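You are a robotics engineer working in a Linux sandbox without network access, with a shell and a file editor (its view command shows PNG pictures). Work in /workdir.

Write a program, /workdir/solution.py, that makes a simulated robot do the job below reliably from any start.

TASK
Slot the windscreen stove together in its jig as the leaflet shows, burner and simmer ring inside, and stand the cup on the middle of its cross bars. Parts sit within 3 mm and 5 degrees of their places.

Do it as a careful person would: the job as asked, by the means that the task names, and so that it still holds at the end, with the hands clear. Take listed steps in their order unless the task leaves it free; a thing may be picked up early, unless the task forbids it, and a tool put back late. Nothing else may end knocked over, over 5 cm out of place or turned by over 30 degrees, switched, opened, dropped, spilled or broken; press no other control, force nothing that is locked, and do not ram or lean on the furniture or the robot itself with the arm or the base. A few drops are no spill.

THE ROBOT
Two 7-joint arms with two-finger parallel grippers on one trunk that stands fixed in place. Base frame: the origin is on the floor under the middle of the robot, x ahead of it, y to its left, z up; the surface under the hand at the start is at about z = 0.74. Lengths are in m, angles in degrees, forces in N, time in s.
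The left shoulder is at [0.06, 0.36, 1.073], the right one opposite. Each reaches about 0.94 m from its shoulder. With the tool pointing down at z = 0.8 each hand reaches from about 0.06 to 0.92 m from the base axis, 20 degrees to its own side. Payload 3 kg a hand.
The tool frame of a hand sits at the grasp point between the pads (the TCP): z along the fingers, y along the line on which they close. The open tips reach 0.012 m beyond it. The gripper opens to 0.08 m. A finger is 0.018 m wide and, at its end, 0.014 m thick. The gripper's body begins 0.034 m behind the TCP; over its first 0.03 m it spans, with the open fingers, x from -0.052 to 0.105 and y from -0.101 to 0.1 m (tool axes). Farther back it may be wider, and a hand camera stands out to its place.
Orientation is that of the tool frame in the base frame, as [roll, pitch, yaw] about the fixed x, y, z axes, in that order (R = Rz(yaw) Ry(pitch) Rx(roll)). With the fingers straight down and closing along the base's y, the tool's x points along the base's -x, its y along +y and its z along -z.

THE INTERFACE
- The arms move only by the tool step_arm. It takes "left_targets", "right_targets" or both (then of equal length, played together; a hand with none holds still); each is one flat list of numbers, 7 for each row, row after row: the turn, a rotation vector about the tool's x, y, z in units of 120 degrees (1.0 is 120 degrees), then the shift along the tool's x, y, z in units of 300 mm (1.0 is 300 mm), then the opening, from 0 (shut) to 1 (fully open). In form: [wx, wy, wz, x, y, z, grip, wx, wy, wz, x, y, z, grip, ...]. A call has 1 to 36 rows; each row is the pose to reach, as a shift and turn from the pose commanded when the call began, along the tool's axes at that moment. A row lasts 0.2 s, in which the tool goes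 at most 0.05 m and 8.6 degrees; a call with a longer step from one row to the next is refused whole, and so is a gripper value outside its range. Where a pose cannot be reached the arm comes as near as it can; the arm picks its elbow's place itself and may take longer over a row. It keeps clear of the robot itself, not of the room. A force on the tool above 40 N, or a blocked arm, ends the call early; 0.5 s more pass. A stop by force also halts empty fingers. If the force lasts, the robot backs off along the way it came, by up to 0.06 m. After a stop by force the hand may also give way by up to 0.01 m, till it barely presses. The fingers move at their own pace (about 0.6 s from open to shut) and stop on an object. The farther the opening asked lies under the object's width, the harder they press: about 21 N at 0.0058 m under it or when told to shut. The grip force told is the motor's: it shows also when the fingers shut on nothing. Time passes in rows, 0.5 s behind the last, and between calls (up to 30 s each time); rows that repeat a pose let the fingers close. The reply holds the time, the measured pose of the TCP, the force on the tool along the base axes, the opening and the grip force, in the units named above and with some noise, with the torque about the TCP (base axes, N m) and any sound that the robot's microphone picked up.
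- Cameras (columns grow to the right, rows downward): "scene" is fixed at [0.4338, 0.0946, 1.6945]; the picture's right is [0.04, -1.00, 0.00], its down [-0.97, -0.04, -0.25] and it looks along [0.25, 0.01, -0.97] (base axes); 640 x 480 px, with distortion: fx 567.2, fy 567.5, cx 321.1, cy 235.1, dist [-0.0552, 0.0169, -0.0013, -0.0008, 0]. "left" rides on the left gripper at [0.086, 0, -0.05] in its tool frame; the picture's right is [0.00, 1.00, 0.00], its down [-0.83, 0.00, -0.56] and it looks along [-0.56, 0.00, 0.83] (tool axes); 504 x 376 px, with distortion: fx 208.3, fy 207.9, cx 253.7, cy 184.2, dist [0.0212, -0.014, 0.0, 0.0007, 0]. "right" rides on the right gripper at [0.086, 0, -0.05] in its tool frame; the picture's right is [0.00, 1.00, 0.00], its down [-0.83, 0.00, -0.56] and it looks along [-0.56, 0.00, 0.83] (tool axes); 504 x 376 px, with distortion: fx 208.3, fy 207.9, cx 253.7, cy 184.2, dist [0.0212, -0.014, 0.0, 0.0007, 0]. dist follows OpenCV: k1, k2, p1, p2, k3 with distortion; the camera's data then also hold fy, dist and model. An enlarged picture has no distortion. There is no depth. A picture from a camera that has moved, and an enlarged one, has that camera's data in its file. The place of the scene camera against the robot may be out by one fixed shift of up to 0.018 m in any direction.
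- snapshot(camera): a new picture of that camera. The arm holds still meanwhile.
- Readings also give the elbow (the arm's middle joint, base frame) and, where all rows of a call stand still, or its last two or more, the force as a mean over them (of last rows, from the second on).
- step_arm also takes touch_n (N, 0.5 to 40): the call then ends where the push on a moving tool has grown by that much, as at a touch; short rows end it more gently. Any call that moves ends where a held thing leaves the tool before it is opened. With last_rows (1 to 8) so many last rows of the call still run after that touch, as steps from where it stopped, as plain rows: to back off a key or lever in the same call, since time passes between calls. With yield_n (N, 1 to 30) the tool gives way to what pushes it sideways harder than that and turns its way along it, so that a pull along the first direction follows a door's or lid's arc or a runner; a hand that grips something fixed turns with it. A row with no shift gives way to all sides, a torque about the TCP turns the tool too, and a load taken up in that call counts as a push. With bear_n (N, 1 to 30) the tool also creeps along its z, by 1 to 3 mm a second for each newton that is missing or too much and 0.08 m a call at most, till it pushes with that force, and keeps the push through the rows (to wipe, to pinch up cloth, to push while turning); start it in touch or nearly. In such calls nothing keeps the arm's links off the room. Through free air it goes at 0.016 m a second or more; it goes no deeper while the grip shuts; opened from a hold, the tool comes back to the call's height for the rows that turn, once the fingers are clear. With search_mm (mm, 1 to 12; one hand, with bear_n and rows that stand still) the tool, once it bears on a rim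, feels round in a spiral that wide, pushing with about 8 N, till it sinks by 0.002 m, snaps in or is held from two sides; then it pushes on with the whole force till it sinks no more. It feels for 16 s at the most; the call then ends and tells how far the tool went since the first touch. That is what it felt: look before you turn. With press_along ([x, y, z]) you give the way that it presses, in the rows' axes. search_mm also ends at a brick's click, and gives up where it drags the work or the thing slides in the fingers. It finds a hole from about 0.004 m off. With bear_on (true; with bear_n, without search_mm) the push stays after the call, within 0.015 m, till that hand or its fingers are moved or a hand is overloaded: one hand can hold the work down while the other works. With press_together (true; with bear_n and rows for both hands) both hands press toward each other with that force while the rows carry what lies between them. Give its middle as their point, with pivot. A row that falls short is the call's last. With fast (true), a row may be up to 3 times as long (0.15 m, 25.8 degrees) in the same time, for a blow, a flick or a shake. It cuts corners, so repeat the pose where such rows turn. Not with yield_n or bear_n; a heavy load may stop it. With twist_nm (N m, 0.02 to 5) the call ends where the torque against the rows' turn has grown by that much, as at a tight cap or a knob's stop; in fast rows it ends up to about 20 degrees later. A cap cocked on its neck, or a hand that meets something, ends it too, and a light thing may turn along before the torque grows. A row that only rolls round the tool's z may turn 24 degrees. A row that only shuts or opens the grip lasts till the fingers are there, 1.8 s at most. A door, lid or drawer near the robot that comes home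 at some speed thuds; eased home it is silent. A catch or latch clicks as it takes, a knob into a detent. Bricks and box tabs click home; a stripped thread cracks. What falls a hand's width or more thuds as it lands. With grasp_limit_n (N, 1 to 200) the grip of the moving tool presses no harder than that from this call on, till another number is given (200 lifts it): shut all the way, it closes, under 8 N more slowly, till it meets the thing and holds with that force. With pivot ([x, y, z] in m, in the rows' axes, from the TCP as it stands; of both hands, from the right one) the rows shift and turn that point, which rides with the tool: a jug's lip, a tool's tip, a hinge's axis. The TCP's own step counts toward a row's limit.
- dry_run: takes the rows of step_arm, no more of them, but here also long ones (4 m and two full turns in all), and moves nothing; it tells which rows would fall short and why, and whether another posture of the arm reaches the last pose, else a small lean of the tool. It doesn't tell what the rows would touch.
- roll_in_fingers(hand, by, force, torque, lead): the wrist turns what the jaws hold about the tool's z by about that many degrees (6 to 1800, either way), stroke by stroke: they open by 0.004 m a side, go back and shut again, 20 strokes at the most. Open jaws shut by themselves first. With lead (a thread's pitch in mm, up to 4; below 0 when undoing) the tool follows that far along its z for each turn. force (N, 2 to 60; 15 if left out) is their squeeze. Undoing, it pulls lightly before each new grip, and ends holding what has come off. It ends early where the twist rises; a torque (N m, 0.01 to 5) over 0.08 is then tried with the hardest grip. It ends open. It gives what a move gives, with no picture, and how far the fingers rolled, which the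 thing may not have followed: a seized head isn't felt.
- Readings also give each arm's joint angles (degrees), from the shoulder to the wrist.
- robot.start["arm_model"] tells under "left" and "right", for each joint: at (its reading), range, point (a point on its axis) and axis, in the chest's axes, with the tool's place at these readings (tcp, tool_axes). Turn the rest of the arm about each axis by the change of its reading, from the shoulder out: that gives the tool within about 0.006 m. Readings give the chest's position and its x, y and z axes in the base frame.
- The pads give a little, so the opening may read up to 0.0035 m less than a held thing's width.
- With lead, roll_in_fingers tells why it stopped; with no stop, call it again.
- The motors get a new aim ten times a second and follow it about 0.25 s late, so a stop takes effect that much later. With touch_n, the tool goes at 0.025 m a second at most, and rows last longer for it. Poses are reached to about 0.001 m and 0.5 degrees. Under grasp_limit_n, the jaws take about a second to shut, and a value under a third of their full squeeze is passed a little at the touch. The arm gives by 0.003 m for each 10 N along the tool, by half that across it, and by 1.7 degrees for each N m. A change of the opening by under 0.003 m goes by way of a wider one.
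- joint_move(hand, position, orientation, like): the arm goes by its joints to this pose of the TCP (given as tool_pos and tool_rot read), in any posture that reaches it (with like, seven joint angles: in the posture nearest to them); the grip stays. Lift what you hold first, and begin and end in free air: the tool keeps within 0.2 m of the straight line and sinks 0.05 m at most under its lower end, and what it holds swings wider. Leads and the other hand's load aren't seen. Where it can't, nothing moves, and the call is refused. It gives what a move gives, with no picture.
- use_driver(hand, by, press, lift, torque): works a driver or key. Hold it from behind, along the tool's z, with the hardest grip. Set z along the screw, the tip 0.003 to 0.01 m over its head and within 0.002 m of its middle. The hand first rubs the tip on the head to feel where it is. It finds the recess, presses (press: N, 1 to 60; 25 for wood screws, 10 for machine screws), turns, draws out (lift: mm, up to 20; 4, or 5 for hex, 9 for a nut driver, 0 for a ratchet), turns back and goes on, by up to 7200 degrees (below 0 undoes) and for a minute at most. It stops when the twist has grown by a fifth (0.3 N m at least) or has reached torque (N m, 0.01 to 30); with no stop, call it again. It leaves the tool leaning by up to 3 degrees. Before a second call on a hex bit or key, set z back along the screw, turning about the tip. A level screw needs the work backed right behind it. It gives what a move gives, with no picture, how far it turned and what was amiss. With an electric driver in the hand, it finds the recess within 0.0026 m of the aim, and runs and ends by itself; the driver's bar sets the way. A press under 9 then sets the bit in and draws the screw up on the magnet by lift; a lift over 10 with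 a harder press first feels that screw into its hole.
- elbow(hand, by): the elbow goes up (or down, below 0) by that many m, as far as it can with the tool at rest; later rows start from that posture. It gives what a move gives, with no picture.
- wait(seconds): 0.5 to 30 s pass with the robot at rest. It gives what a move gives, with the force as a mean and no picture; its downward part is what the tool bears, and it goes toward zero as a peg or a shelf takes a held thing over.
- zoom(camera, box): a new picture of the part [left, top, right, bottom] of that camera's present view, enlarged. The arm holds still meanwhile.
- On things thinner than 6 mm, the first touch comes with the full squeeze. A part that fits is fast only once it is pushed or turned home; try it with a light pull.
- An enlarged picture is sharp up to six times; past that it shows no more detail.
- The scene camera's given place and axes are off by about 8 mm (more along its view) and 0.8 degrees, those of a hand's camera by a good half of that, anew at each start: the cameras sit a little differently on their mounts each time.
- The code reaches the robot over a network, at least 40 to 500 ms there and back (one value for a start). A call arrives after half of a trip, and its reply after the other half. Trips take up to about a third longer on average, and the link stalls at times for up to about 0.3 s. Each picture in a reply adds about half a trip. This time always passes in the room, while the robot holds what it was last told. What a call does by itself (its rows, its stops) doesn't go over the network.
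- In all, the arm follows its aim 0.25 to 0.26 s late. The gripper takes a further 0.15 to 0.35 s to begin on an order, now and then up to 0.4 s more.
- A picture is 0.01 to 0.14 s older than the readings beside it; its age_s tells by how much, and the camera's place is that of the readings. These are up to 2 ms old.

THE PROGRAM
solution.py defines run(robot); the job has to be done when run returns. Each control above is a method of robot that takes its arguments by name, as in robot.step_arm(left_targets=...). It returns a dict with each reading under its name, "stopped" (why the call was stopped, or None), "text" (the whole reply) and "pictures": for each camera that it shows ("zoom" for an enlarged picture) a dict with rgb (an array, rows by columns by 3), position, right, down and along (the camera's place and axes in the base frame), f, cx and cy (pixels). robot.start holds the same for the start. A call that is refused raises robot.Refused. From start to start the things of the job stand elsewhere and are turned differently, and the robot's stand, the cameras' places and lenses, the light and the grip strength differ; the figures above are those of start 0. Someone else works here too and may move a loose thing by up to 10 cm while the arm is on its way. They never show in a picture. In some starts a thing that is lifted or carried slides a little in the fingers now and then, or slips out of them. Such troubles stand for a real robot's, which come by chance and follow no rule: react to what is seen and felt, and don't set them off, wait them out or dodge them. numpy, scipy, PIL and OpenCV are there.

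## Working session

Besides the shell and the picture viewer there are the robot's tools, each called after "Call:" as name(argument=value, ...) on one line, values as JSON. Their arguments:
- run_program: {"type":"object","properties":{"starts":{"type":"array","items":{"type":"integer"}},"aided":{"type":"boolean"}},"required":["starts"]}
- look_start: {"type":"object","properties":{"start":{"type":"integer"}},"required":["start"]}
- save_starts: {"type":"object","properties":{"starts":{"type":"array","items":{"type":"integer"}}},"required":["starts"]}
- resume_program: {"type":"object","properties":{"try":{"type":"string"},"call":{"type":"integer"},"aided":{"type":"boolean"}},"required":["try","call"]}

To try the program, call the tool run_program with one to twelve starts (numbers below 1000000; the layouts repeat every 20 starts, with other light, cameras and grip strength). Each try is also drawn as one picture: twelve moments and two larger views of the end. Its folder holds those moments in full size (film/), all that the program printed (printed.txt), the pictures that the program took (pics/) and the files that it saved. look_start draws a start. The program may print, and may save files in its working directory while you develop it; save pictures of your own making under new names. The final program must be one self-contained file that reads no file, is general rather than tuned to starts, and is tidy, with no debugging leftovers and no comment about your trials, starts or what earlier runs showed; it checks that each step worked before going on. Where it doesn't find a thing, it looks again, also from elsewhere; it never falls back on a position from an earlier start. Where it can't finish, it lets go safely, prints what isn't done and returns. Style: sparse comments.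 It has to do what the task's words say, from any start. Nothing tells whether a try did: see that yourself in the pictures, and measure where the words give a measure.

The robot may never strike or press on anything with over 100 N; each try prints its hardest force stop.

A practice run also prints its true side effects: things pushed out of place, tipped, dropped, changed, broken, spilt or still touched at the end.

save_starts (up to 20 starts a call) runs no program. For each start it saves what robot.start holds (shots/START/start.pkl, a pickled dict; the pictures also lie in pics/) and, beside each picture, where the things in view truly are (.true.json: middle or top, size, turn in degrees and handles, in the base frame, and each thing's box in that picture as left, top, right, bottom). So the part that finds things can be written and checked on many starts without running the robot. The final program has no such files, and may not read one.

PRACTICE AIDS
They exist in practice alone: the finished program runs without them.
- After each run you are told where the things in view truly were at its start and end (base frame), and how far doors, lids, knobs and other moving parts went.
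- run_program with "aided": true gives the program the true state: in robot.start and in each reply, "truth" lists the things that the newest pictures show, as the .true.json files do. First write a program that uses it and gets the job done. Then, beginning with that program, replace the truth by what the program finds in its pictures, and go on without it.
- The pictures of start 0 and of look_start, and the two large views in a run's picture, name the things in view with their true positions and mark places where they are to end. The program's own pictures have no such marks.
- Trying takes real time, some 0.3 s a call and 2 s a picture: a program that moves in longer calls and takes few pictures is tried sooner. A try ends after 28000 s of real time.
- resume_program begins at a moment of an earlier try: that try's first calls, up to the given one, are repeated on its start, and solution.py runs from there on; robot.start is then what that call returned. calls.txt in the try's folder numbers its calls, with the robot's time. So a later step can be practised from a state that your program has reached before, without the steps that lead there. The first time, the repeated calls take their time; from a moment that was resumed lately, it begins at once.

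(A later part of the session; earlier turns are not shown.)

Call:
run_program(starts=[60,61,62,63,64,65,66,67,68,69,70,71])

```text
start 60: the program ran to its end; ended at 433 s after 268 calls; force stops 0; side effects: none; picture: runs/024_start60/film.png
truly, at the start (base frame, m): blue jet burner middle [0.785, 0.365, 0.762], turned 92.0 degrees; brass simmer ring middle [0.408, 0.247, 0.746], turned 87.0 degrees; silver side wall middle [0.755, 0.211, 0.784], turned 0.0 degrees; silver side wall middle [0.755, 0.261, 0.784], turned 0.0 degrees; black end wall middle [0.755, 0.309, 0.784], turned 0.0 degrees; black end wall middle [0.755, -0.031, 0.784], turned 0.0 degrees; brass cross bar middle [0.755, -0.08, 0.764], turned 0.0 degrees; red cross bar middle [0.755, -0.13, 0.764], turned 0.0 degrees; orange banded cup middle [0.524, 0.012, 0.777], turned -103.0 degrees; red lead middle [0.634, 0.51, 0.743]; stove floor plate middle [0.695, 0.09, 0.76], turned -90.0 degrees; slot stove project board middle [0.695, 0.09, 0.752], turned -90.0 degrees; red plug middle [0.752, 0.48, 0.746], turned -90.0 degrees; red plug middle [0.752, 0.54, 0.746], turned -90.0 degrees; grey lead middle [0.634, 0.65, 0.742]
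truly, at the end (base frame, m): blue jet burner middle [0.695, 0.09, 0.77], turned -39.0 degrees; brass simmer ring middle [0.694, 0.09, 0.781], turned 85.0 degrees; silver side wall middle [0.696, 0.044, 0.787], turned 0.0 degrees; silver side wall middle [0.696, 0.136, 0.787], turned 0.0 degrees; black end wall middle [0.742, 0.09, 0.787], turned -90.0 degrees; black end wall middle [0.65, 0.09, 0.787], turned 90.0 degrees; brass cross bar middle [0.696, 0.091, 0.819], turned 90.0 degrees; red cross bar middle [0.696, 0.09, 0.819], turned 0.0 degrees; orange banded cup middle [0.695, 0.091, 0.862], turned -88.0 degrees; red lead middle [0.634, 0.51, 0.743]

start 61: the program ran to its end; ended at 732 s after 446 calls; force stops 0; side effects: none; picture: runs/024_start61/film.png
truly, at the start (base frame, m): blue jet burner middle [0.582, 0.108, 0.761], turned 180.0 degrees; brass simmer ring middle [0.768, 0.362, 0.754], turned -55.0 degrees; silver side wall middle [0.805, 0.211, 0.784], turned 0.0 degrees; silver side wall middle [0.805, 0.261, 0.784], turned 0.0 degrees; black end wall middle [0.805, 0.309, 0.784], turned 0.0 degrees; black end wall middle [0.805, -0.031, 0.784], turned 0.0 degrees; brass cross bar middle [0.805, -0.08, 0.764], turned 0.0 degrees; red cross bar middle [0.805, -0.13, 0.764], turned 0.0 degrees; orange banded cup middle [0.77, -0.194, 0.777], turned -31.0 degrees; stove floor plate middle [0.745, 0.09, 0.76], turned -90.0 degrees; red lead middle [0.684, 0.51, 0.743]; slot stove project board middle [0.745, 0.09, 0.752], turned -90.0 degrees; red plug middle [0.802, 0.48, 0.746], turned -90.0 degrees; red plug middle [0.802, 0.54, 0.746], turned -90.0 degrees
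truly, at the end (base frame, m): blue jet burner middle [0.745, 0.089, 0.77], turned 130.0 degrees; brass simmer ring middle [0.745, 0.09, 0.781], turned -32.0 degrees; silver side wall middle [0.745, 0.044, 0.787], turned 0.0 degrees; silver side wall middle [0.745, 0.136, 0.787], turned 0.0 degrees; black end wall middle [0.791, 0.09, 0.787], turned -90.0 degrees; black end wall middle [0.699, 0.091, 0.787], turned 90.0 degrees; brass cross bar middle [0.745, 0.09, 0.819], turned 90.0 degrees; red cross bar middle [0.745, 0.091, 0.819], turned 180.0 degrees; orange banded cup middle [0.745, 0.09, 0.862], turned 2.0 degrees

start 62: the program ran to its end; ended at 501 s after 299 calls; force stops 0; side effects: none; picture: runs/024_start62/film.png
truly, at the start (base frame, m): blue jet burner middle [0.851, -0.027, 0.762], turned -84.0 degrees; brass simmer ring middle [0.546, 0.065, 0.755], turned -1.0 degrees; silver side wall middle [0.755, 0.161, 0.784], turned 0.0 degrees; silver side wall middle [0.755, 0.211, 0.784], turned 0.0 degrees; black end wall middle [0.755, 0.259, 0.784], turned 0.0 degrees; black end wall middle [0.755, -0.081, 0.784], turned 0.0 degrees; brass cross bar middle [0.755, -0.13, 0.764], turned 0.0 degrees; red cross bar middle [0.755, -0.18, 0.764], turned 0.0 degrees; orange banded cup middle [0.744, -0.242, 0.778], turned 24.0 degrees; stove floor plate middle [0.695, 0.04, 0.76], turned -90.0 degrees; slot stove project board middle [0.695, 0.04, 0.752], turned -90.0 degrees; red lead middle [0.634, 0.46, 0.743]; red plug middle [0.752, 0.43, 0.746], turned -90.0 degrees
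truly, at the end (base frame, m): blue jet burner middle [0.696, 0.041, 0.77], turned -119.0 degrees; brass simmer ring middle [0.696, 0.041, 0.781], turned -66.0 degrees; silver side wall middle [0.695, -0.006, 0.787], turned 0.0 degrees; silver side wall middle [0.694, 0.086, 0.787], turned 0.0 degrees; black end wall middle [0.741, 0.04, 0.787], turned -90.0 degrees; black end wall middle [0.649, 0.04, 0.787], turned 90.0 degrees; brass cross bar middle [0.694, 0.04, 0.819], turned 90.0 degrees; red cross bar middle [0.695, 0.04, 0.819], turned 0.0 degrees; orange banded cup middle [0.696, 0.041, 0.862], turned -5.0 degrees; red lead middle [0.634, 0.46, 0.743]

start 63: the program ran to its end; ended at 478 s after 310 calls; force stops 0; side effects: none; picture: runs/024_start63/film.png
truly, at the start (base frame, m): blue jet burner middle [0.519, -0.129, 0.755], turned 169.0 degrees; brass simmer ring middle [0.65, 0.274, 0.746], turned -19.0 degrees; silver side wall middle [0.755, 0.061, 0.784], turned 0.0 degrees; silver side wall middle [0.755, 0.111, 0.784], turned 0.0 degrees; black end wall middle [0.755, 0.159, 0.784], turned 0.0 degrees; black end wall middle [0.755, -0.181, 0.784], turned 0.0 degrees; brass cross bar middle [0.755, -0.23, 0.764], turned 0.0 degrees; red cross bar middle [0.755, -0.28, 0.764], turned 0.0 degrees; orange banded cup middle [0.54, -0.006, 0.779], turned -39.0 degrees; red lead middle [0.634, 0.36, 0.743]; red plug middle [0.752, 0.33, 0.746], turned -90.0 degrees; stove floor plate middle [0.695, -0.06, 0.76], turned -90.0 degrees; slot stove project board middle [0.695, -0.06, 0.752], turned -90.0 degrees; red plug middle [0.752, 0.39, 0.746], turned -90.0 degrees; grey lead middle [0.634, 0.5, 0.742]; grey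 plug middle [0.751, 0.47, 0.745], turned -90.0 degrees
truly, at the end (base frame, m): blue jet burner middle [0.694, -0.059, 0.77], turned -153.0 degrees; brass simmer ring middle [0.695, -0.059, 0.781], turned -11.0 degrees; silver side wall middle [0.695, -0.106, 0.787], turned 0.0 degrees; silver side wall middle [0.695, -0.014, 0.787], turned 0.0 degrees; black end wall middle [0.649, -0.06, 0.787], turned -90.0 degrees; black end wall middle [0.741, -0.06, 0.787], turned 90.0 degrees; brass cross bar middle [0.694, -0.06, 0.819], turned 90.0 degrees; red cross bar middle [0.695, -0.06, 0.819], turned 0.0 degrees; orange banded cup middle [0.695, -0.059, 0.862], turned -52.0 degrees; grey lead middle [0.634, 0.5, 0.742]; red lead middle [0.634, 0.36, 0.743]

start 64: the program ran to its end; ended at 405 s after 263 calls; force stops 0; side effects: none; picture: runs/024_start64/film.png
truly, at the start (base frame, m): blue jet burner middle [0.829, -0.151, 0.767], turned 100.0 degrees; brass simmer ring middle [0.668, 0.235, 0.746], turned 106.0 degrees; silver side wall middle [0.755, 0.011, 0.784], turned 0.0 degrees; silver side wall middle [0.755, 0.061, 0.784], turned 0.0 degrees; black end wall middle [0.755, 0.109, 0.784], turned 0.0 degrees; black end wall middle [0.755, -0.231, 0.784], turned 0.0 degrees; brass cross bar middle [0.755, -0.28, 0.764], turned 0.0 degrees; red cross bar middle [0.755, -0.33, 0.764], turned 0.0 degrees; orange banded cup middle [0.739, -0.429, 0.771], turned 128.0 degrees; stove floor plate middle [0.695, -0.11, 0.76], turned -90.0 degrees; slot stove project board middle [0.695, -0.11, 0.752], turned -90.0 degrees; red lead middle [0.634, 0.31, 0.743]; red plug middle [0.752, 0.28, 0.746], turned -90.0 degrees
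truly, at the end (base frame, m): blue jet burner middle [0.696, -0.11, 0.77], turned 139.0 degrees; brass simmer ring middle [0.695, -0.11, 0.781], turned 70.0 degrees; silver side wall middle [0.695, -0.156, 0.787], turned 0.0 degrees; silver side wall middle [0.695, -0.064, 0.787], turned 0.0 degrees; black end wall middle [0.649, -0.11, 0.787], turned -90.0 degrees; black end wall middle [0.741, -0.11, 0.787], turned 90.0 degrees; brass cross bar middle [0.695, -0.11, 0.819], turned 90.0 degrees; red cross bar middle [0.695, -0.11, 0.819], turned 0.0 degrees; orange banded cup middle [0.694, -0.109, 0.862], turned 143.0 degrees; grey lead middle [0.634, 0.45, 0.742]; red lead middle [0.633, 0.308, 0.743]

start 65: the program ran to its end; ended at 399 s after 253 calls; force stops 0; side effects: none; picture: runs/024_start65/film.png
truly, at the start (base frame, m): blue jet burner middle [0.632, 0.12, 0.767], turned 86.0 degrees; brass simmer ring middle [0.601, 0.215, 0.757], turned 116.0 degrees; silver side wall middle [0.805, 0.161, 0.784], turned 0.0 degrees; silver side wall middle [0.805, 0.211, 0.784], turned 0.0 degrees; black end wall middle [0.805, 0.259, 0.784], turned 0.0 degrees; black end wall middle [0.805, -0.081, 0.784], turned 0.0 degrees; brass cross bar middle [0.805, -0.13, 0.764], turned 0.0 degrees; red cross bar middle [0.805, -0.18, 0.764], turned 0.0 degrees; orange banded cup middle [0.782, -0.273, 0.771], turned -83.0 degrees; stove floor plate middle [0.745, 0.04, 0.76], turned -90.0 degrees; slot stove project board middle [0.745, 0.04, 0.752], turned -90.0 degrees; red lead middle [0.684, 0.46, 0.743]
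truly, at the end (base frame, m): blue jet burner middle [0.746, 0.04, 0.77], turned 82.0 degrees; brass simmer ring middle [0.746, 0.041, 0.781], turned 48.0 degrees; silver side wall middle [0.745, -0.006, 0.787], turned 0.0 degrees; silver side wall middle [0.745, 0.086, 0.787], turned 0.0 degrees; black end wall middle [0.791, 0.04, 0.787], turned -90.0 degrees; black end wall middle [0.699, 0.04, 0.787], turned 90.0 degrees; brass cross bar middle [0.745, 0.04, 0.819], turned 90.0 degrees; red cross bar middle [0.745, 0.04, 0.819], turned 0.0 degrees; orange banded cup middle [0.745, 0.04, 0.862], turned -95.0 degrees; red lead middle [0.684, 0.46, 0.743]

start 66: the program ran to its end; ended at 461 s after 277 calls; force stops 0; side effects: none; picture: runs/024_start66/film.png
truly, at the start (base frame, m): blue jet burner middle [0.472, -0.147, 0.755], turned -173.0 degrees; brass simmer ring middle [0.765, -0.045, 0.758], turned 129.0 degrees; silver side wall middle [0.705, 0.061, 0.784], turned 0.0 degrees; silver side wall middle [0.705, 0.111, 0.784], turned 0.0 degrees; black end wall middle [0.705, 0.159, 0.784], turned 0.0 degrees; black end wall middle [0.705, -0.181, 0.784], turned 0.0 degrees; brass cross bar middle [0.705, -0.23, 0.764], turned 0.0 degrees; red cross bar middle [0.705, -0.28, 0.764], turned 0.0 degrees; orange banded cup middle [0.491, -0.038, 0.78], turned -134.0 degrees; red plug middle [0.702, 0.33, 0.746], turned -90.0 degrees; stove floor plate middle [0.645, -0.06, 0.76], turned -90.0 degrees; slot stove project board middle [0.645, -0.06, 0.752], turned -90.0 degrees; red lead middle [0.584, 0.36, 0.743]; red plug middle [0.702, 0.39, 0.746], turned -90.0 degrees; grey plug middle [0.701, 0.47, 0.745], turned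 -90.0 degrees; grey lead middle [0.584, 0.5, 0.742]
truly, at the end (base frame, m): blue jet burner middle [0.644, -0.06, 0.77], turned -138.0 degrees; brass simmer ring middle [0.644, -0.06, 0.781], turned 158.0 degrees; silver side wall middle [0.645, -0.106, 0.787], turned 0.0 degrees; silver side wall middle [0.645, -0.014, 0.787], turned 0.0 degrees; black end wall middle [0.599, -0.061, 0.787], turned -90.0 degrees; black end wall middle [0.692, -0.06, 0.787], turned 90.0 degrees; brass cross bar middle [0.645, -0.06, 0.819], turned 90.0 degrees; red cross bar middle [0.645, -0.06, 0.819], turned 0.0 degrees; orange banded cup middle [0.646, -0.06, 0.862], turned -147.0 degrees; grey lead middle [0.584, 0.5, 0.742]; red lead middle [0.584, 0.36, 0.743]

start 67: the program ran to its end; ended at 398 s after 253 calls; force stops 0; side effects: none; picture: runs/024_start67/film.png
truly, at the start (base frame, m): blue jet burner middle [0.728, 0.352, 0.755], turned 66.0 degrees; brass simmer ring middle [0.451, -0.012, 0.746], turned -54.0 degrees; silver side wall middle [0.705, 0.161, 0.784], turned 0.0 degrees; silver side wall middle [0.705, 0.211, 0.784], turned 0.0 degrees; black end wall middle [0.705, 0.259, 0.784], turned 0.0 degrees; black end wall middle [0.705, -0.081, 0.784], turned 0.0 degrees; brass cross bar middle [0.705, -0.13, 0.764], turned 0.0 degrees; red cross bar middle [0.705, -0.18, 0.764], turned 0.0 degrees; orange banded cup middle [0.472, 0.143, 0.776], turned 58.0 degrees; stove floor plate middle [0.645, 0.04, 0.76], turned -90.0 degrees; slot stove project board middle [0.645, 0.04, 0.752], turned -90.0 degrees; windscreen stove leaflet middle [0.913, -0.004, 0.873], turned -90.0 degrees; red lead middle [0.584, 0.46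, 0.743]; red plug middle [0.702, 0.43, 0.746], turned -90.0 degrees; yellow match box middle [0.895, -0.375, 0.748], turned -75.0 degrees; red plug middle [0.702, 0.49, 0.746], turned -90.0 degrees
truly, at the end (base frame, m): blue jet burner middle [0.645, 0.04, 0.77], turned 86.0 degrees; brass simmer ring middle [0.644, 0.04, 0.781], turned -7.0 degrees; silver side wall middle [0.644, -0.006, 0.787], turned 0.0 degrees; silver side wall middle [0.644, 0.086, 0.787], turned 0.0 degrees; black end wall middle [0.69, 0.04, 0.787], turned -90.0 degrees; black end wall middle [0.598, 0.04, 0.787], turned 90.0 degrees; brass cross bar middle [0.644, 0.041, 0.819], turned 90.0 degrees; red cross bar middle [0.643, 0.04, 0.819], turned 0.0 degrees; orange banded cup middle [0.644, 0.041, 0.862], turned 49.0 degrees; red lead middle [0.584, 0.46, 0.743]; grey lead middle [0.584, 0.6, 0.742]

start 68: the program ran to its end; ended at 476 s after 255 calls; force stops 0; side effects: none; picture: runs/024_start68/film.png
truly, at the start (base frame, m): blue jet burner middle [0.768, -0.041, 0.767], turned 122.0 degrees; brass simmer ring middle [0.52, -0.119, 0.758], turned 103.0 degrees; silver side wall middle [0.705, 0.061, 0.784], turned 0.0 degrees; silver side wall middle [0.705, 0.111, 0.784], turned 0.0 degrees; black end wall middle [0.705, 0.159, 0.784], turned 0.0 degrees; black end wall middle [0.705, -0.181, 0.784], turned 0.0 degrees; brass cross bar middle [0.705, -0.23, 0.764], turned 0.0 degrees; red cross bar middle [0.705, -0.28, 0.764], turned 0.0 degrees; orange banded cup middle [0.598, 0.127, 0.783], turned 95.0 degrees; stove floor plate middle [0.645, -0.06, 0.76], turned -90.0 degrees; red lead middle [0.584, 0.36, 0.743]; slot stove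 project board middle [0.645, -0.06, 0.752], turned -90.0 degrees; red plug middle [0.702, 0.33, 0.746], turned -90.0 degrees; red plug middle [0.702, 0.39, 0.746], turned -90.0 degrees; grey lead middle [0.584, 0.5, 0.742]; windscreen stove leaflet middle [0.925, -0.132, 0.873], turned -88.0 degrees
truly, at the end (base frame, m): blue jet burner middle [0.645, -0.061, 0.77], turned 146.0 degrees; brass simmer ring middle [0.645, -0.061, 0.781], turned 138.0 degrees; silver side wall middle [0.645, -0.106, 0.787], turned 0.0 degrees; silver side wall middle [0.645, -0.014, 0.787], turned 0.0 degrees; black end wall middle [0.599, -0.06, 0.787], turned -90.0 degrees; black end wall middle [0.691, -0.06, 0.787], turned 90.0 degrees; brass cross bar middle [0.645, -0.06, 0.819], turned 90.0 degrees; red cross bar middle [0.645, -0.06, 0.819], turned 0.0 degrees; orange banded cup middle [0.644, -0.061, 0.862], turned 68.0 degrees; grey lead middle [0.584, 0.5, 0.742]; red lead middle [0.584, 0.36, 0.743]

start 69: the program ran to its end; ended at 506 s after 266 calls; force stops 0; side effects: none; picture: runs/024_start69/film.png
truly, at the start (base frame, m): blue jet burner middle [0.775, 0.012, 0.767], turned -89.0 degrees; brass simmer ring middle [0.576, 0.413, 0.748], turned 129.0 degrees; silver side wall middle [0.705, 0.161, 0.784], turned 0.0 degrees; silver side wall middle [0.705, 0.211, 0.784], turned 0.0 degrees; black end wall middle [0.705, 0.259, 0.784], turned 0.0 degrees; black end wall middle [0.705, -0.081, 0.784], turned 0.0 degrees; brass cross bar middle [0.705, -0.13, 0.764], turned 0.0 degrees; red cross bar middle [0.705, -0.18, 0.764], turned 0.0 degrees; orange banded cup middle [0.475, -0.008, 0.771], turned 49.0 degrees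; stove floor plate middle [0.645, 0.04, 0.76], turned -90.0 degrees; slot stove project board middle [0.645, 0.04, 0.752], turned -90.0 degrees; red lead middle [0.584, 0.46, 0.743]; windscreen stove leaflet middle [0.921, 0.062, 0.873], turned -89.0 degrees; red plug middle [0.702, 0.43, 0.746], turned -90.0 degrees
truly, at the end (base frame, m): blue jet burner middle [0.644, 0.04, 0.77], turned -107.0 degrees; brass simmer ring middle [0.644, 0.04, 0.781], turned 145.0 degrees; silver side wall middle [0.645, -0.006, 0.787], turned 0.0 degrees; silver side wall middle [0.645, 0.086, 0.787], turned 0.0 degrees; black end wall middle [0.691, 0.04, 0.787], turned -90.0 degrees; black end wall middle [0.599, 0.04, 0.787], turned 90.0 degrees; brass cross bar middle [0.645, 0.04, 0.819], turned 90.0 degrees; red cross bar middle [0.644, 0.04, 0.819], turned 0.0 degrees; orange banded cup middle [0.645, 0.039, 0.862], turned 78.0 degrees; red lead middle [0.584, 0.46, 0.743]; grey lead middle [0.584, 0.6, 0.742]

start 70: the program ran to its end; ended at 457 s after 268 calls; force stops 0; side effects: none; picture: runs/024_start70/film.png
truly, at the start (base frame, m): blue jet burner middle [0.525, 0.116, 0.767], turned 150.0 degrees; brass simmer ring middle [0.55, 0.293, 0.758], turned -76.0 degrees; silver side wall middle [0.705, 0.161, 0.784], turned 0.0 degrees; silver side wall middle [0.705, 0.211, 0.784], turned 0.0 degrees; black end wall middle [0.705, 0.259, 0.784], turned 0.0 degrees; black end wall middle [0.705, -0.081, 0.784], turned 0.0 degrees; brass cross bar middle [0.705, -0.13, 0.764], turned 0.0 degrees; red cross bar middle [0.705, -0.18, 0.764], turned 0.0 degrees; orange banded cup middle [0.526, -0.116, 0.783], turned -115.0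 degrees; red lead middle [0.584, 0.46, 0.743]; stove floor plate middle [0.645, 0.04, 0.76], turned -90.0 degrees; slot stove project board middle [0.645, 0.04, 0.752], turned -90.0 degrees; red plug middle [0.702, 0.43, 0.746], turned -90.0 degrees; red plug middle [0.702, 0.49, 0.746], turned -90.0 degrees
truly, at the end (base frame, m): blue jet burner middle [0.646, 0.04, 0.77], turned 130.0 degrees; brass simmer ring middle [0.646, 0.04, 0.781], turned -86.0 degrees; silver side wall middle [0.644, -0.006, 0.787], turned 0.0 degrees; silver side wall middle [0.644, 0.086, 0.787], turned 0.0 degrees; black end wall middle [0.691, 0.041, 0.787], turned -90.0 degrees; black end wall middle [0.598, 0.041, 0.787], turned 90.0 degrees; brass cross bar middle [0.644, 0.041, 0.819], turned 90.0 degrees; red cross bar middle [0.644, 0.041, 0.819], turned 0.0 degrees; orange banded cup middle [0.645, 0.041, 0.862], turned -106.0 degrees; red lead middle [0.584, 0.46, 0.743]; grey lead middle [0.584, 0.6, 0.742]

start 71: the program ran to its end; ended at 400 s after 250 calls; force stops 0; side effects: none; picture: runs/024_start71/film.png
truly, at the start (base frame, m): blue jet burner middle [0.79, 0.264, 0.763], turned 82.0 degrees; brass simmer ring middle [0.648, 0.269, 0.753], turned -19.0 degrees; silver side wall middle [0.755, 0.111, 0.784], turned 0.0 degrees; silver side wall middle [0.755, 0.161, 0.784], turned 0.0 degrees; black end wall middle [0.755, 0.209, 0.784], turned 0.0 degrees; black end wall middle [0.755, -0.131, 0.784], turned 0.0 degrees; brass cross bar middle [0.755, -0.18, 0.764], turned 0.0 degrees; red cross bar middle [0.755, -0.23, 0.764], turned 0.0 degrees; orange banded cup middle [0.633, 0.104, 0.783], turned 20.0 degrees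; stove floor plate middle [0.695, -0.01, 0.76], turned -90.0 degrees; slot stove project board middle [0.695, -0.01, 0.752], turned -90.0 degrees; red lead middle [0.634, 0.41, 0.743]; grey lead middle [0.634, 0.55, 0.742]; red plug middle [0.752, 0.38, 0.746], turned -90.0 degrees; red plug middle [0.752, 0.44, 0.746], turned -90.0 degrees; grey plug middle [0.751, 0.52, 0.745], turned -90.0 degrees
truly, at the end (base frame, m): blue jet burner middle [0.696, -0.01, 0.77], turned 53.0 degrees; brass simmer ring middle [0.696, -0.01, 0.781], turned 1.0 degrees; silver side wall middle [0.695, -0.056, 0.787], turned 0.0 degrees; silver side wall middle [0.695, 0.036, 0.787], turned 0.0 degrees; black end wall middle [0.649, -0.01, 0.787], turned -90.0 degrees; black end wall middle [0.741, -0.01, 0.787], turned 90.0 degrees; brass cross bar middle [0.695, -0.01, 0.819], turned 90.0 degrees; red cross bar middle [0.695, -0.01, 0.819], turned 0.0 degrees; orange banded cup middle [0.695, -0.01, 0.862], turned 32.0 degrees; red lead middle [0.634, 0.41, 0.743]; grey lead middle [0.634, 0.55, 0.742]
```

View /workdir/runs/024_start61/film.png

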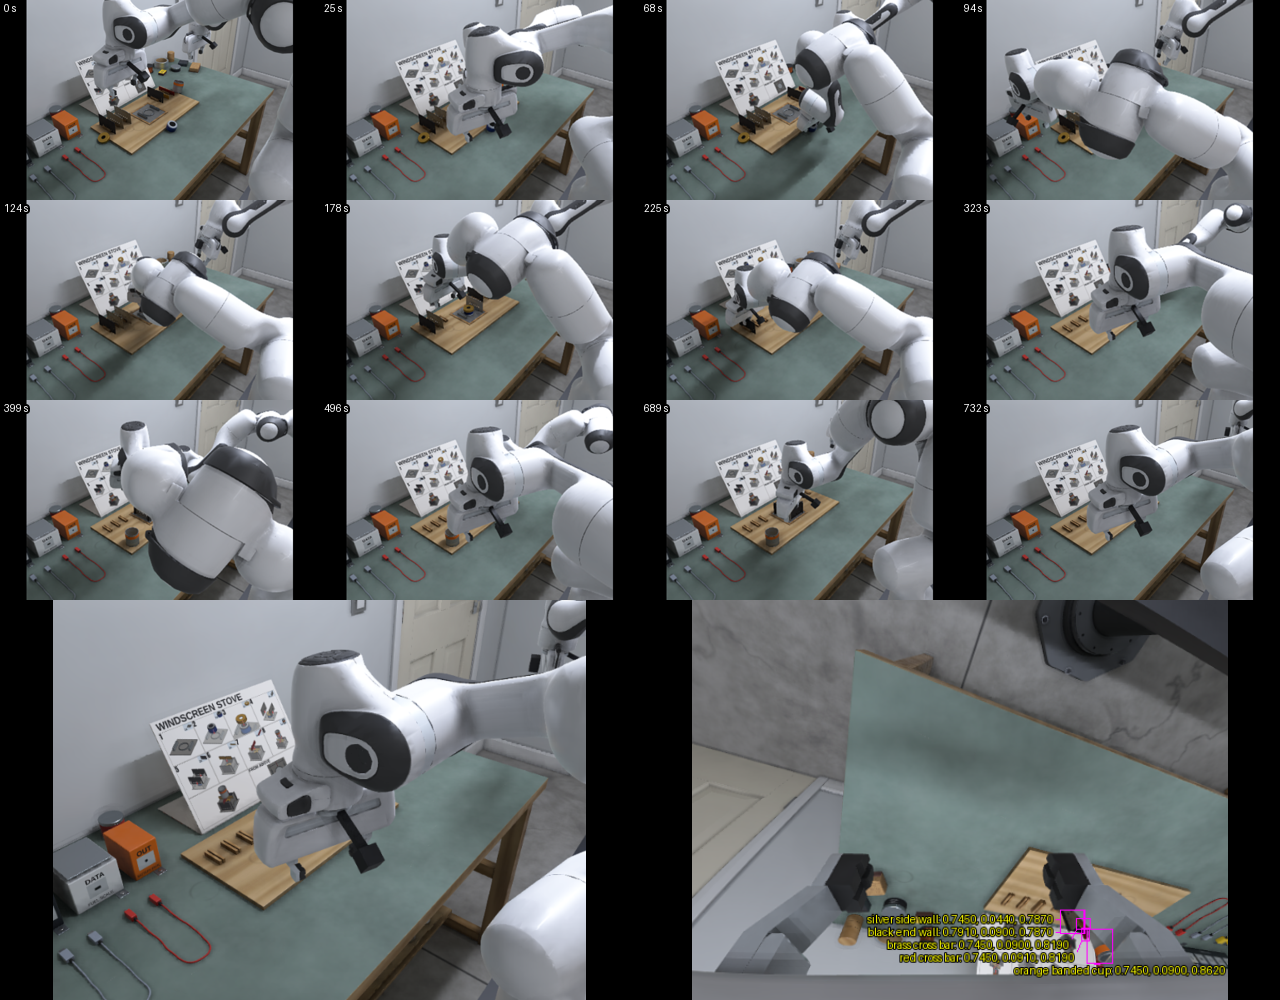

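```bash
cd /workdir; ls runs/024_start61/pics | grep png | wc -l; cat runs/024_start61/printed.txt; awk '{printf "%s", substr($4,1,1)=="s" && $4=="step_arm" ? "." : substr($4,1,1)} END {print ""}' runs/024_start61/calls.txt | fold -w 100; ls runs/024_start61/pics | head -8; grep -l . runs/024_*/printed.txt
```

```text
142
..z.z.z.z..z.z.z.z.z.z.z.z.z.zd..z...d.d.zz........zz.z.zd..z...d.zz......zz.z.z.d.z......d.d.zz....
.......zz.z.zd.z....d.zz.....zz.z.zd.z.....d.zz.......zz.z..zd.z...d.d.zz......zz.z.z.z.z.d..z...d.d
.zz........z.zd..z....d.d.zz.....zz.z.zd..z....d.........zz.z.z.z.z.z.z.z.z.z.z.z..z.z.z.z.z.z.z.z.z
.d..z.....d.d.zzzz...zzzzd.zzzz.d.....zz.z.z.z.z.z.z.z.z.z.z.z.z.z.z.z..z.zd..z....d.d.zz.........d.
.d.zz......zz.z.zd.z....d.zz........zz........
000_left.json
000_left.png
000_right.json
000_right.png
000_scene.json
000_scene.png
004_zoom.json
004_zoom.png
```

```bash
cd /workdir && cat mont.py | head -20; sed -n '222,262p' runs/024_start61/calls.txt | awk '{printf "%s:%s:%s ", $1,$2,substr($4,1,4)}'; echo; ls runs/024_start61/pics | grep png | sed -n '72,130p' | tr '\n' ' '
```

```text
import sys,cv2,numpy as np
def mont(files,out,cols=3,scale=1.0,gamma=1.0,label=True):
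    ims=[cv2.imread(f) if isinstance(f,str) else f for f in files]
    h=max(i.shape[0] for i in ims); w=max(i.shape[1] for i in ims)
    rows=(len(ims)+cols-1)//cols
    M=np.zeros((rows*h,cols*w,3),np.uint8)
    for k,i in enumerate(ims):
        i=(255*(i/255.)**gamma).astype(np.uint8)
        if label and isinstance(files[k],str): cv2.putText(i,'/'.join(files[k].split('/')[-2:])[:-4],(3,14),0,0.5,(0,255,255),1)
        M[k//cols*h:k//cols*h+i.shape[0],k%cols*w:k%cols*w+i.shape[1]]=i
    if scale!=1: M=cv2.resize(M,None,fx=scale,fy=scale,interpolation=cv2.INTER_AREA if scale<1 else cv2.INTER_CUBIC)
    cv2.imwrite(out,M)
if __name__=='__main__':
    mont(sys.argv[5:],sys.argv[1],int(sys.argv[2]),float(sys.argv[3]),float(sys.argv[4]))
222:366.5:step 223:366.6:dry_ 224:371.0:step 225:371.1:dry_ 226:373.1:step 227:373.2:zoom 228:373.4:zoom 229:374.7:step 230:378.5:step 231:380.1:step 232:381.8:step 233:383.0:step 234:383.1:zoom 235:383.3:zoom 236:386.2:step 237:386.3:zoom 238:389.8:step 239:389.9:zoom 240:391.6:dry_ 241:393.2:step 242:394.5:step 243:394.6:zoom 244:397.9:step 245:398.9:step 246:400.3:step 247:402.0:step 248:402.2:dry_ 249:403.0:step 250:404.0:step 251:405.9:step 252:406.9:step 253:409.3:step 254:410.7:step 255:412.7:step 256:413.9:step 257:417.1:step 258:417.2:zoom 259:417.4:zoom 260:420.8:step 261:420.9:zoom 262:424.3:step 
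274_zoom.png 276_zoom.png 280_zoom.png 296_zoom.png 297_zoom.png 300_zoom.png 302_zoom.png 304_zoom.png 306_zoom.png 308_zoom.png 310_zoom.png 313_zoom.png 315_zoom.png 317_zoom.png 319_zoom.png 321_zoom.png 324_zoom.png 326_zoom.png 329_zoom.png 331_zoom.png 333_zoom.png 335_zoom.png 337_zoom.png 339_zoom.png 341_zoom.png 347_zoom.png 357_zoom.png 358_zoom.png 359_zoom.png 360_zoom.png 364_zoom.png 365_zoom.png 366_zoom.png 367_zoom.png 371_zoom.png 372_zoom.png 373_zoom.png 374_zoom.png 382_zoom.png 383_zoom.png 385_zoom.png 387_zoom.png 390_zoom.png 392_zoom.png 394_zoom.png 396_zoom.png 398_zoom.png 400_zoom.png 402_zoom.png 404_zoom.png 406_zoom.png 409_zoom.png 411_zoom.png 413_zoom.png 415_zoom.png 418_zoom.png 420_zoom.png 425_zoom.png 434_zoom.png 
```

```bash
cd /workdir && P=runs/024_start61/pics; python3 mont.py tmp/m.png 5 0.5 0.75 $(for n in 227 228 234 235 237 243 258 259 261 265 274 276 280 296 297 304 347 357 358 374; do ls $P/${n}_zoom.png 2>/dev/null; done); ls $P | grep png | sed -n '58,72p' | tr '\n' ' '; sed -n '263,300p' runs/024_start61/calls.txt | awk '{printf "%s:%s:%s ", $1,$2,substr($4,1,4)}'
```

```text
215_zoom.png 217_zoom.png 220_zoom.png 222_zoom.png 227_zoom.png 236_zoom.png 237_zoom.png 247_zoom.png 249_zoom.png 254_zoom.png 263_zoom.png 264_zoom.png 271_zoom.png 272_zoom.png 274_zoom.png 263:424.5:zoom 264:426.8:step 265:426.9:zoom 266:432.5:step 267:432.6:zoom 268:436.1:step 269:436.2:zoom 270:439.9:step 271:440.0:zoom 272:445.7:step 273:445.8:zoom 274:449.2:step 275:449.4:zoom 276:452.1:step 277:452.2:zoom 278:455.7:step 279:455.8:zoom 280:458.5:step 281:458.6:zoom 282:461.7:step 283:464.5:step 284:464.6:zoom 285:466.5:step 286:466.6:zoom 287:470.3:step 288:470.4:zoom 289:472.3:step 290:472.4:zoom 291:475.9:step 292:476.0:zoom 293:478.6:step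 294:478.8:zoom 295:482.0:step 296:482.1:zoom 297:485.4:step 298:485.5:zoom 299:488.7:step 300:488.8:zoom 
```

View /workdir/tmp/m.png

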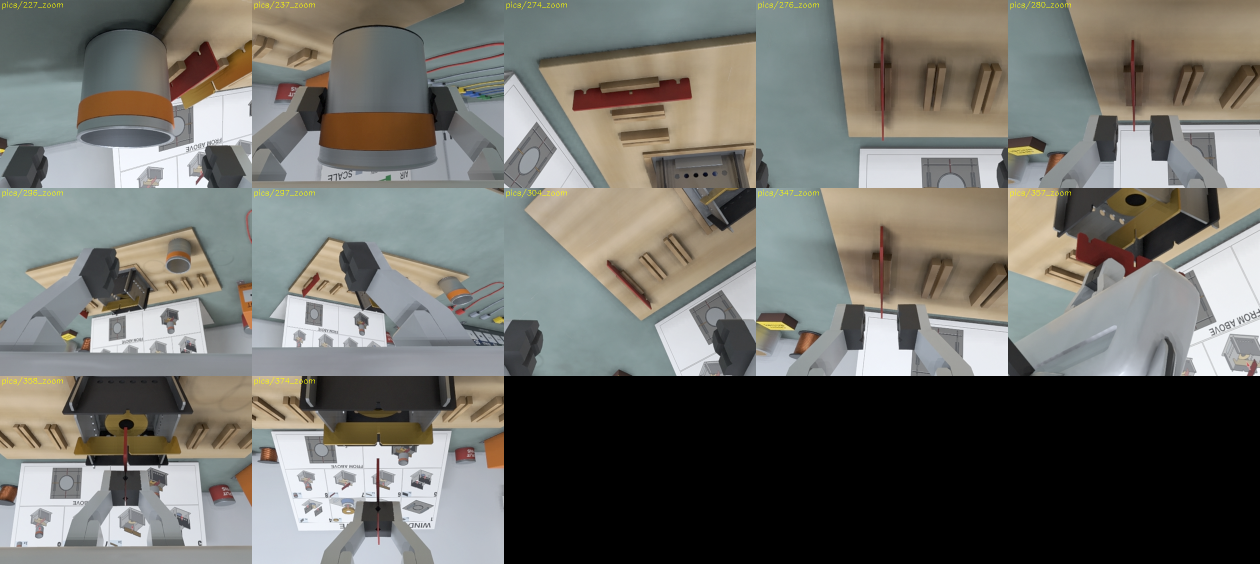

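```bash
cd /workdir && P=runs/024_start61/pics; python3 mont.py tmp/m.png 5 0.5 0.75 $(for n in 359 360 364 365 366 367 371 372 373 374 382 383 387 390 392 420 425 434; do ls $P/${n}_zoom.png 2>/dev/null; done); ls $P | grep png | tail -12 | tr '\n' ' '
```

```text
435_zoom.png 451_zoom.png 452_zoom.png 459_zoom.png 460_zoom.png 463_zoom.png 465_zoom.png 468_zoom.png 475_zoom.png 476_zoom.png 485_zoom.png 486_zoom.png 
```

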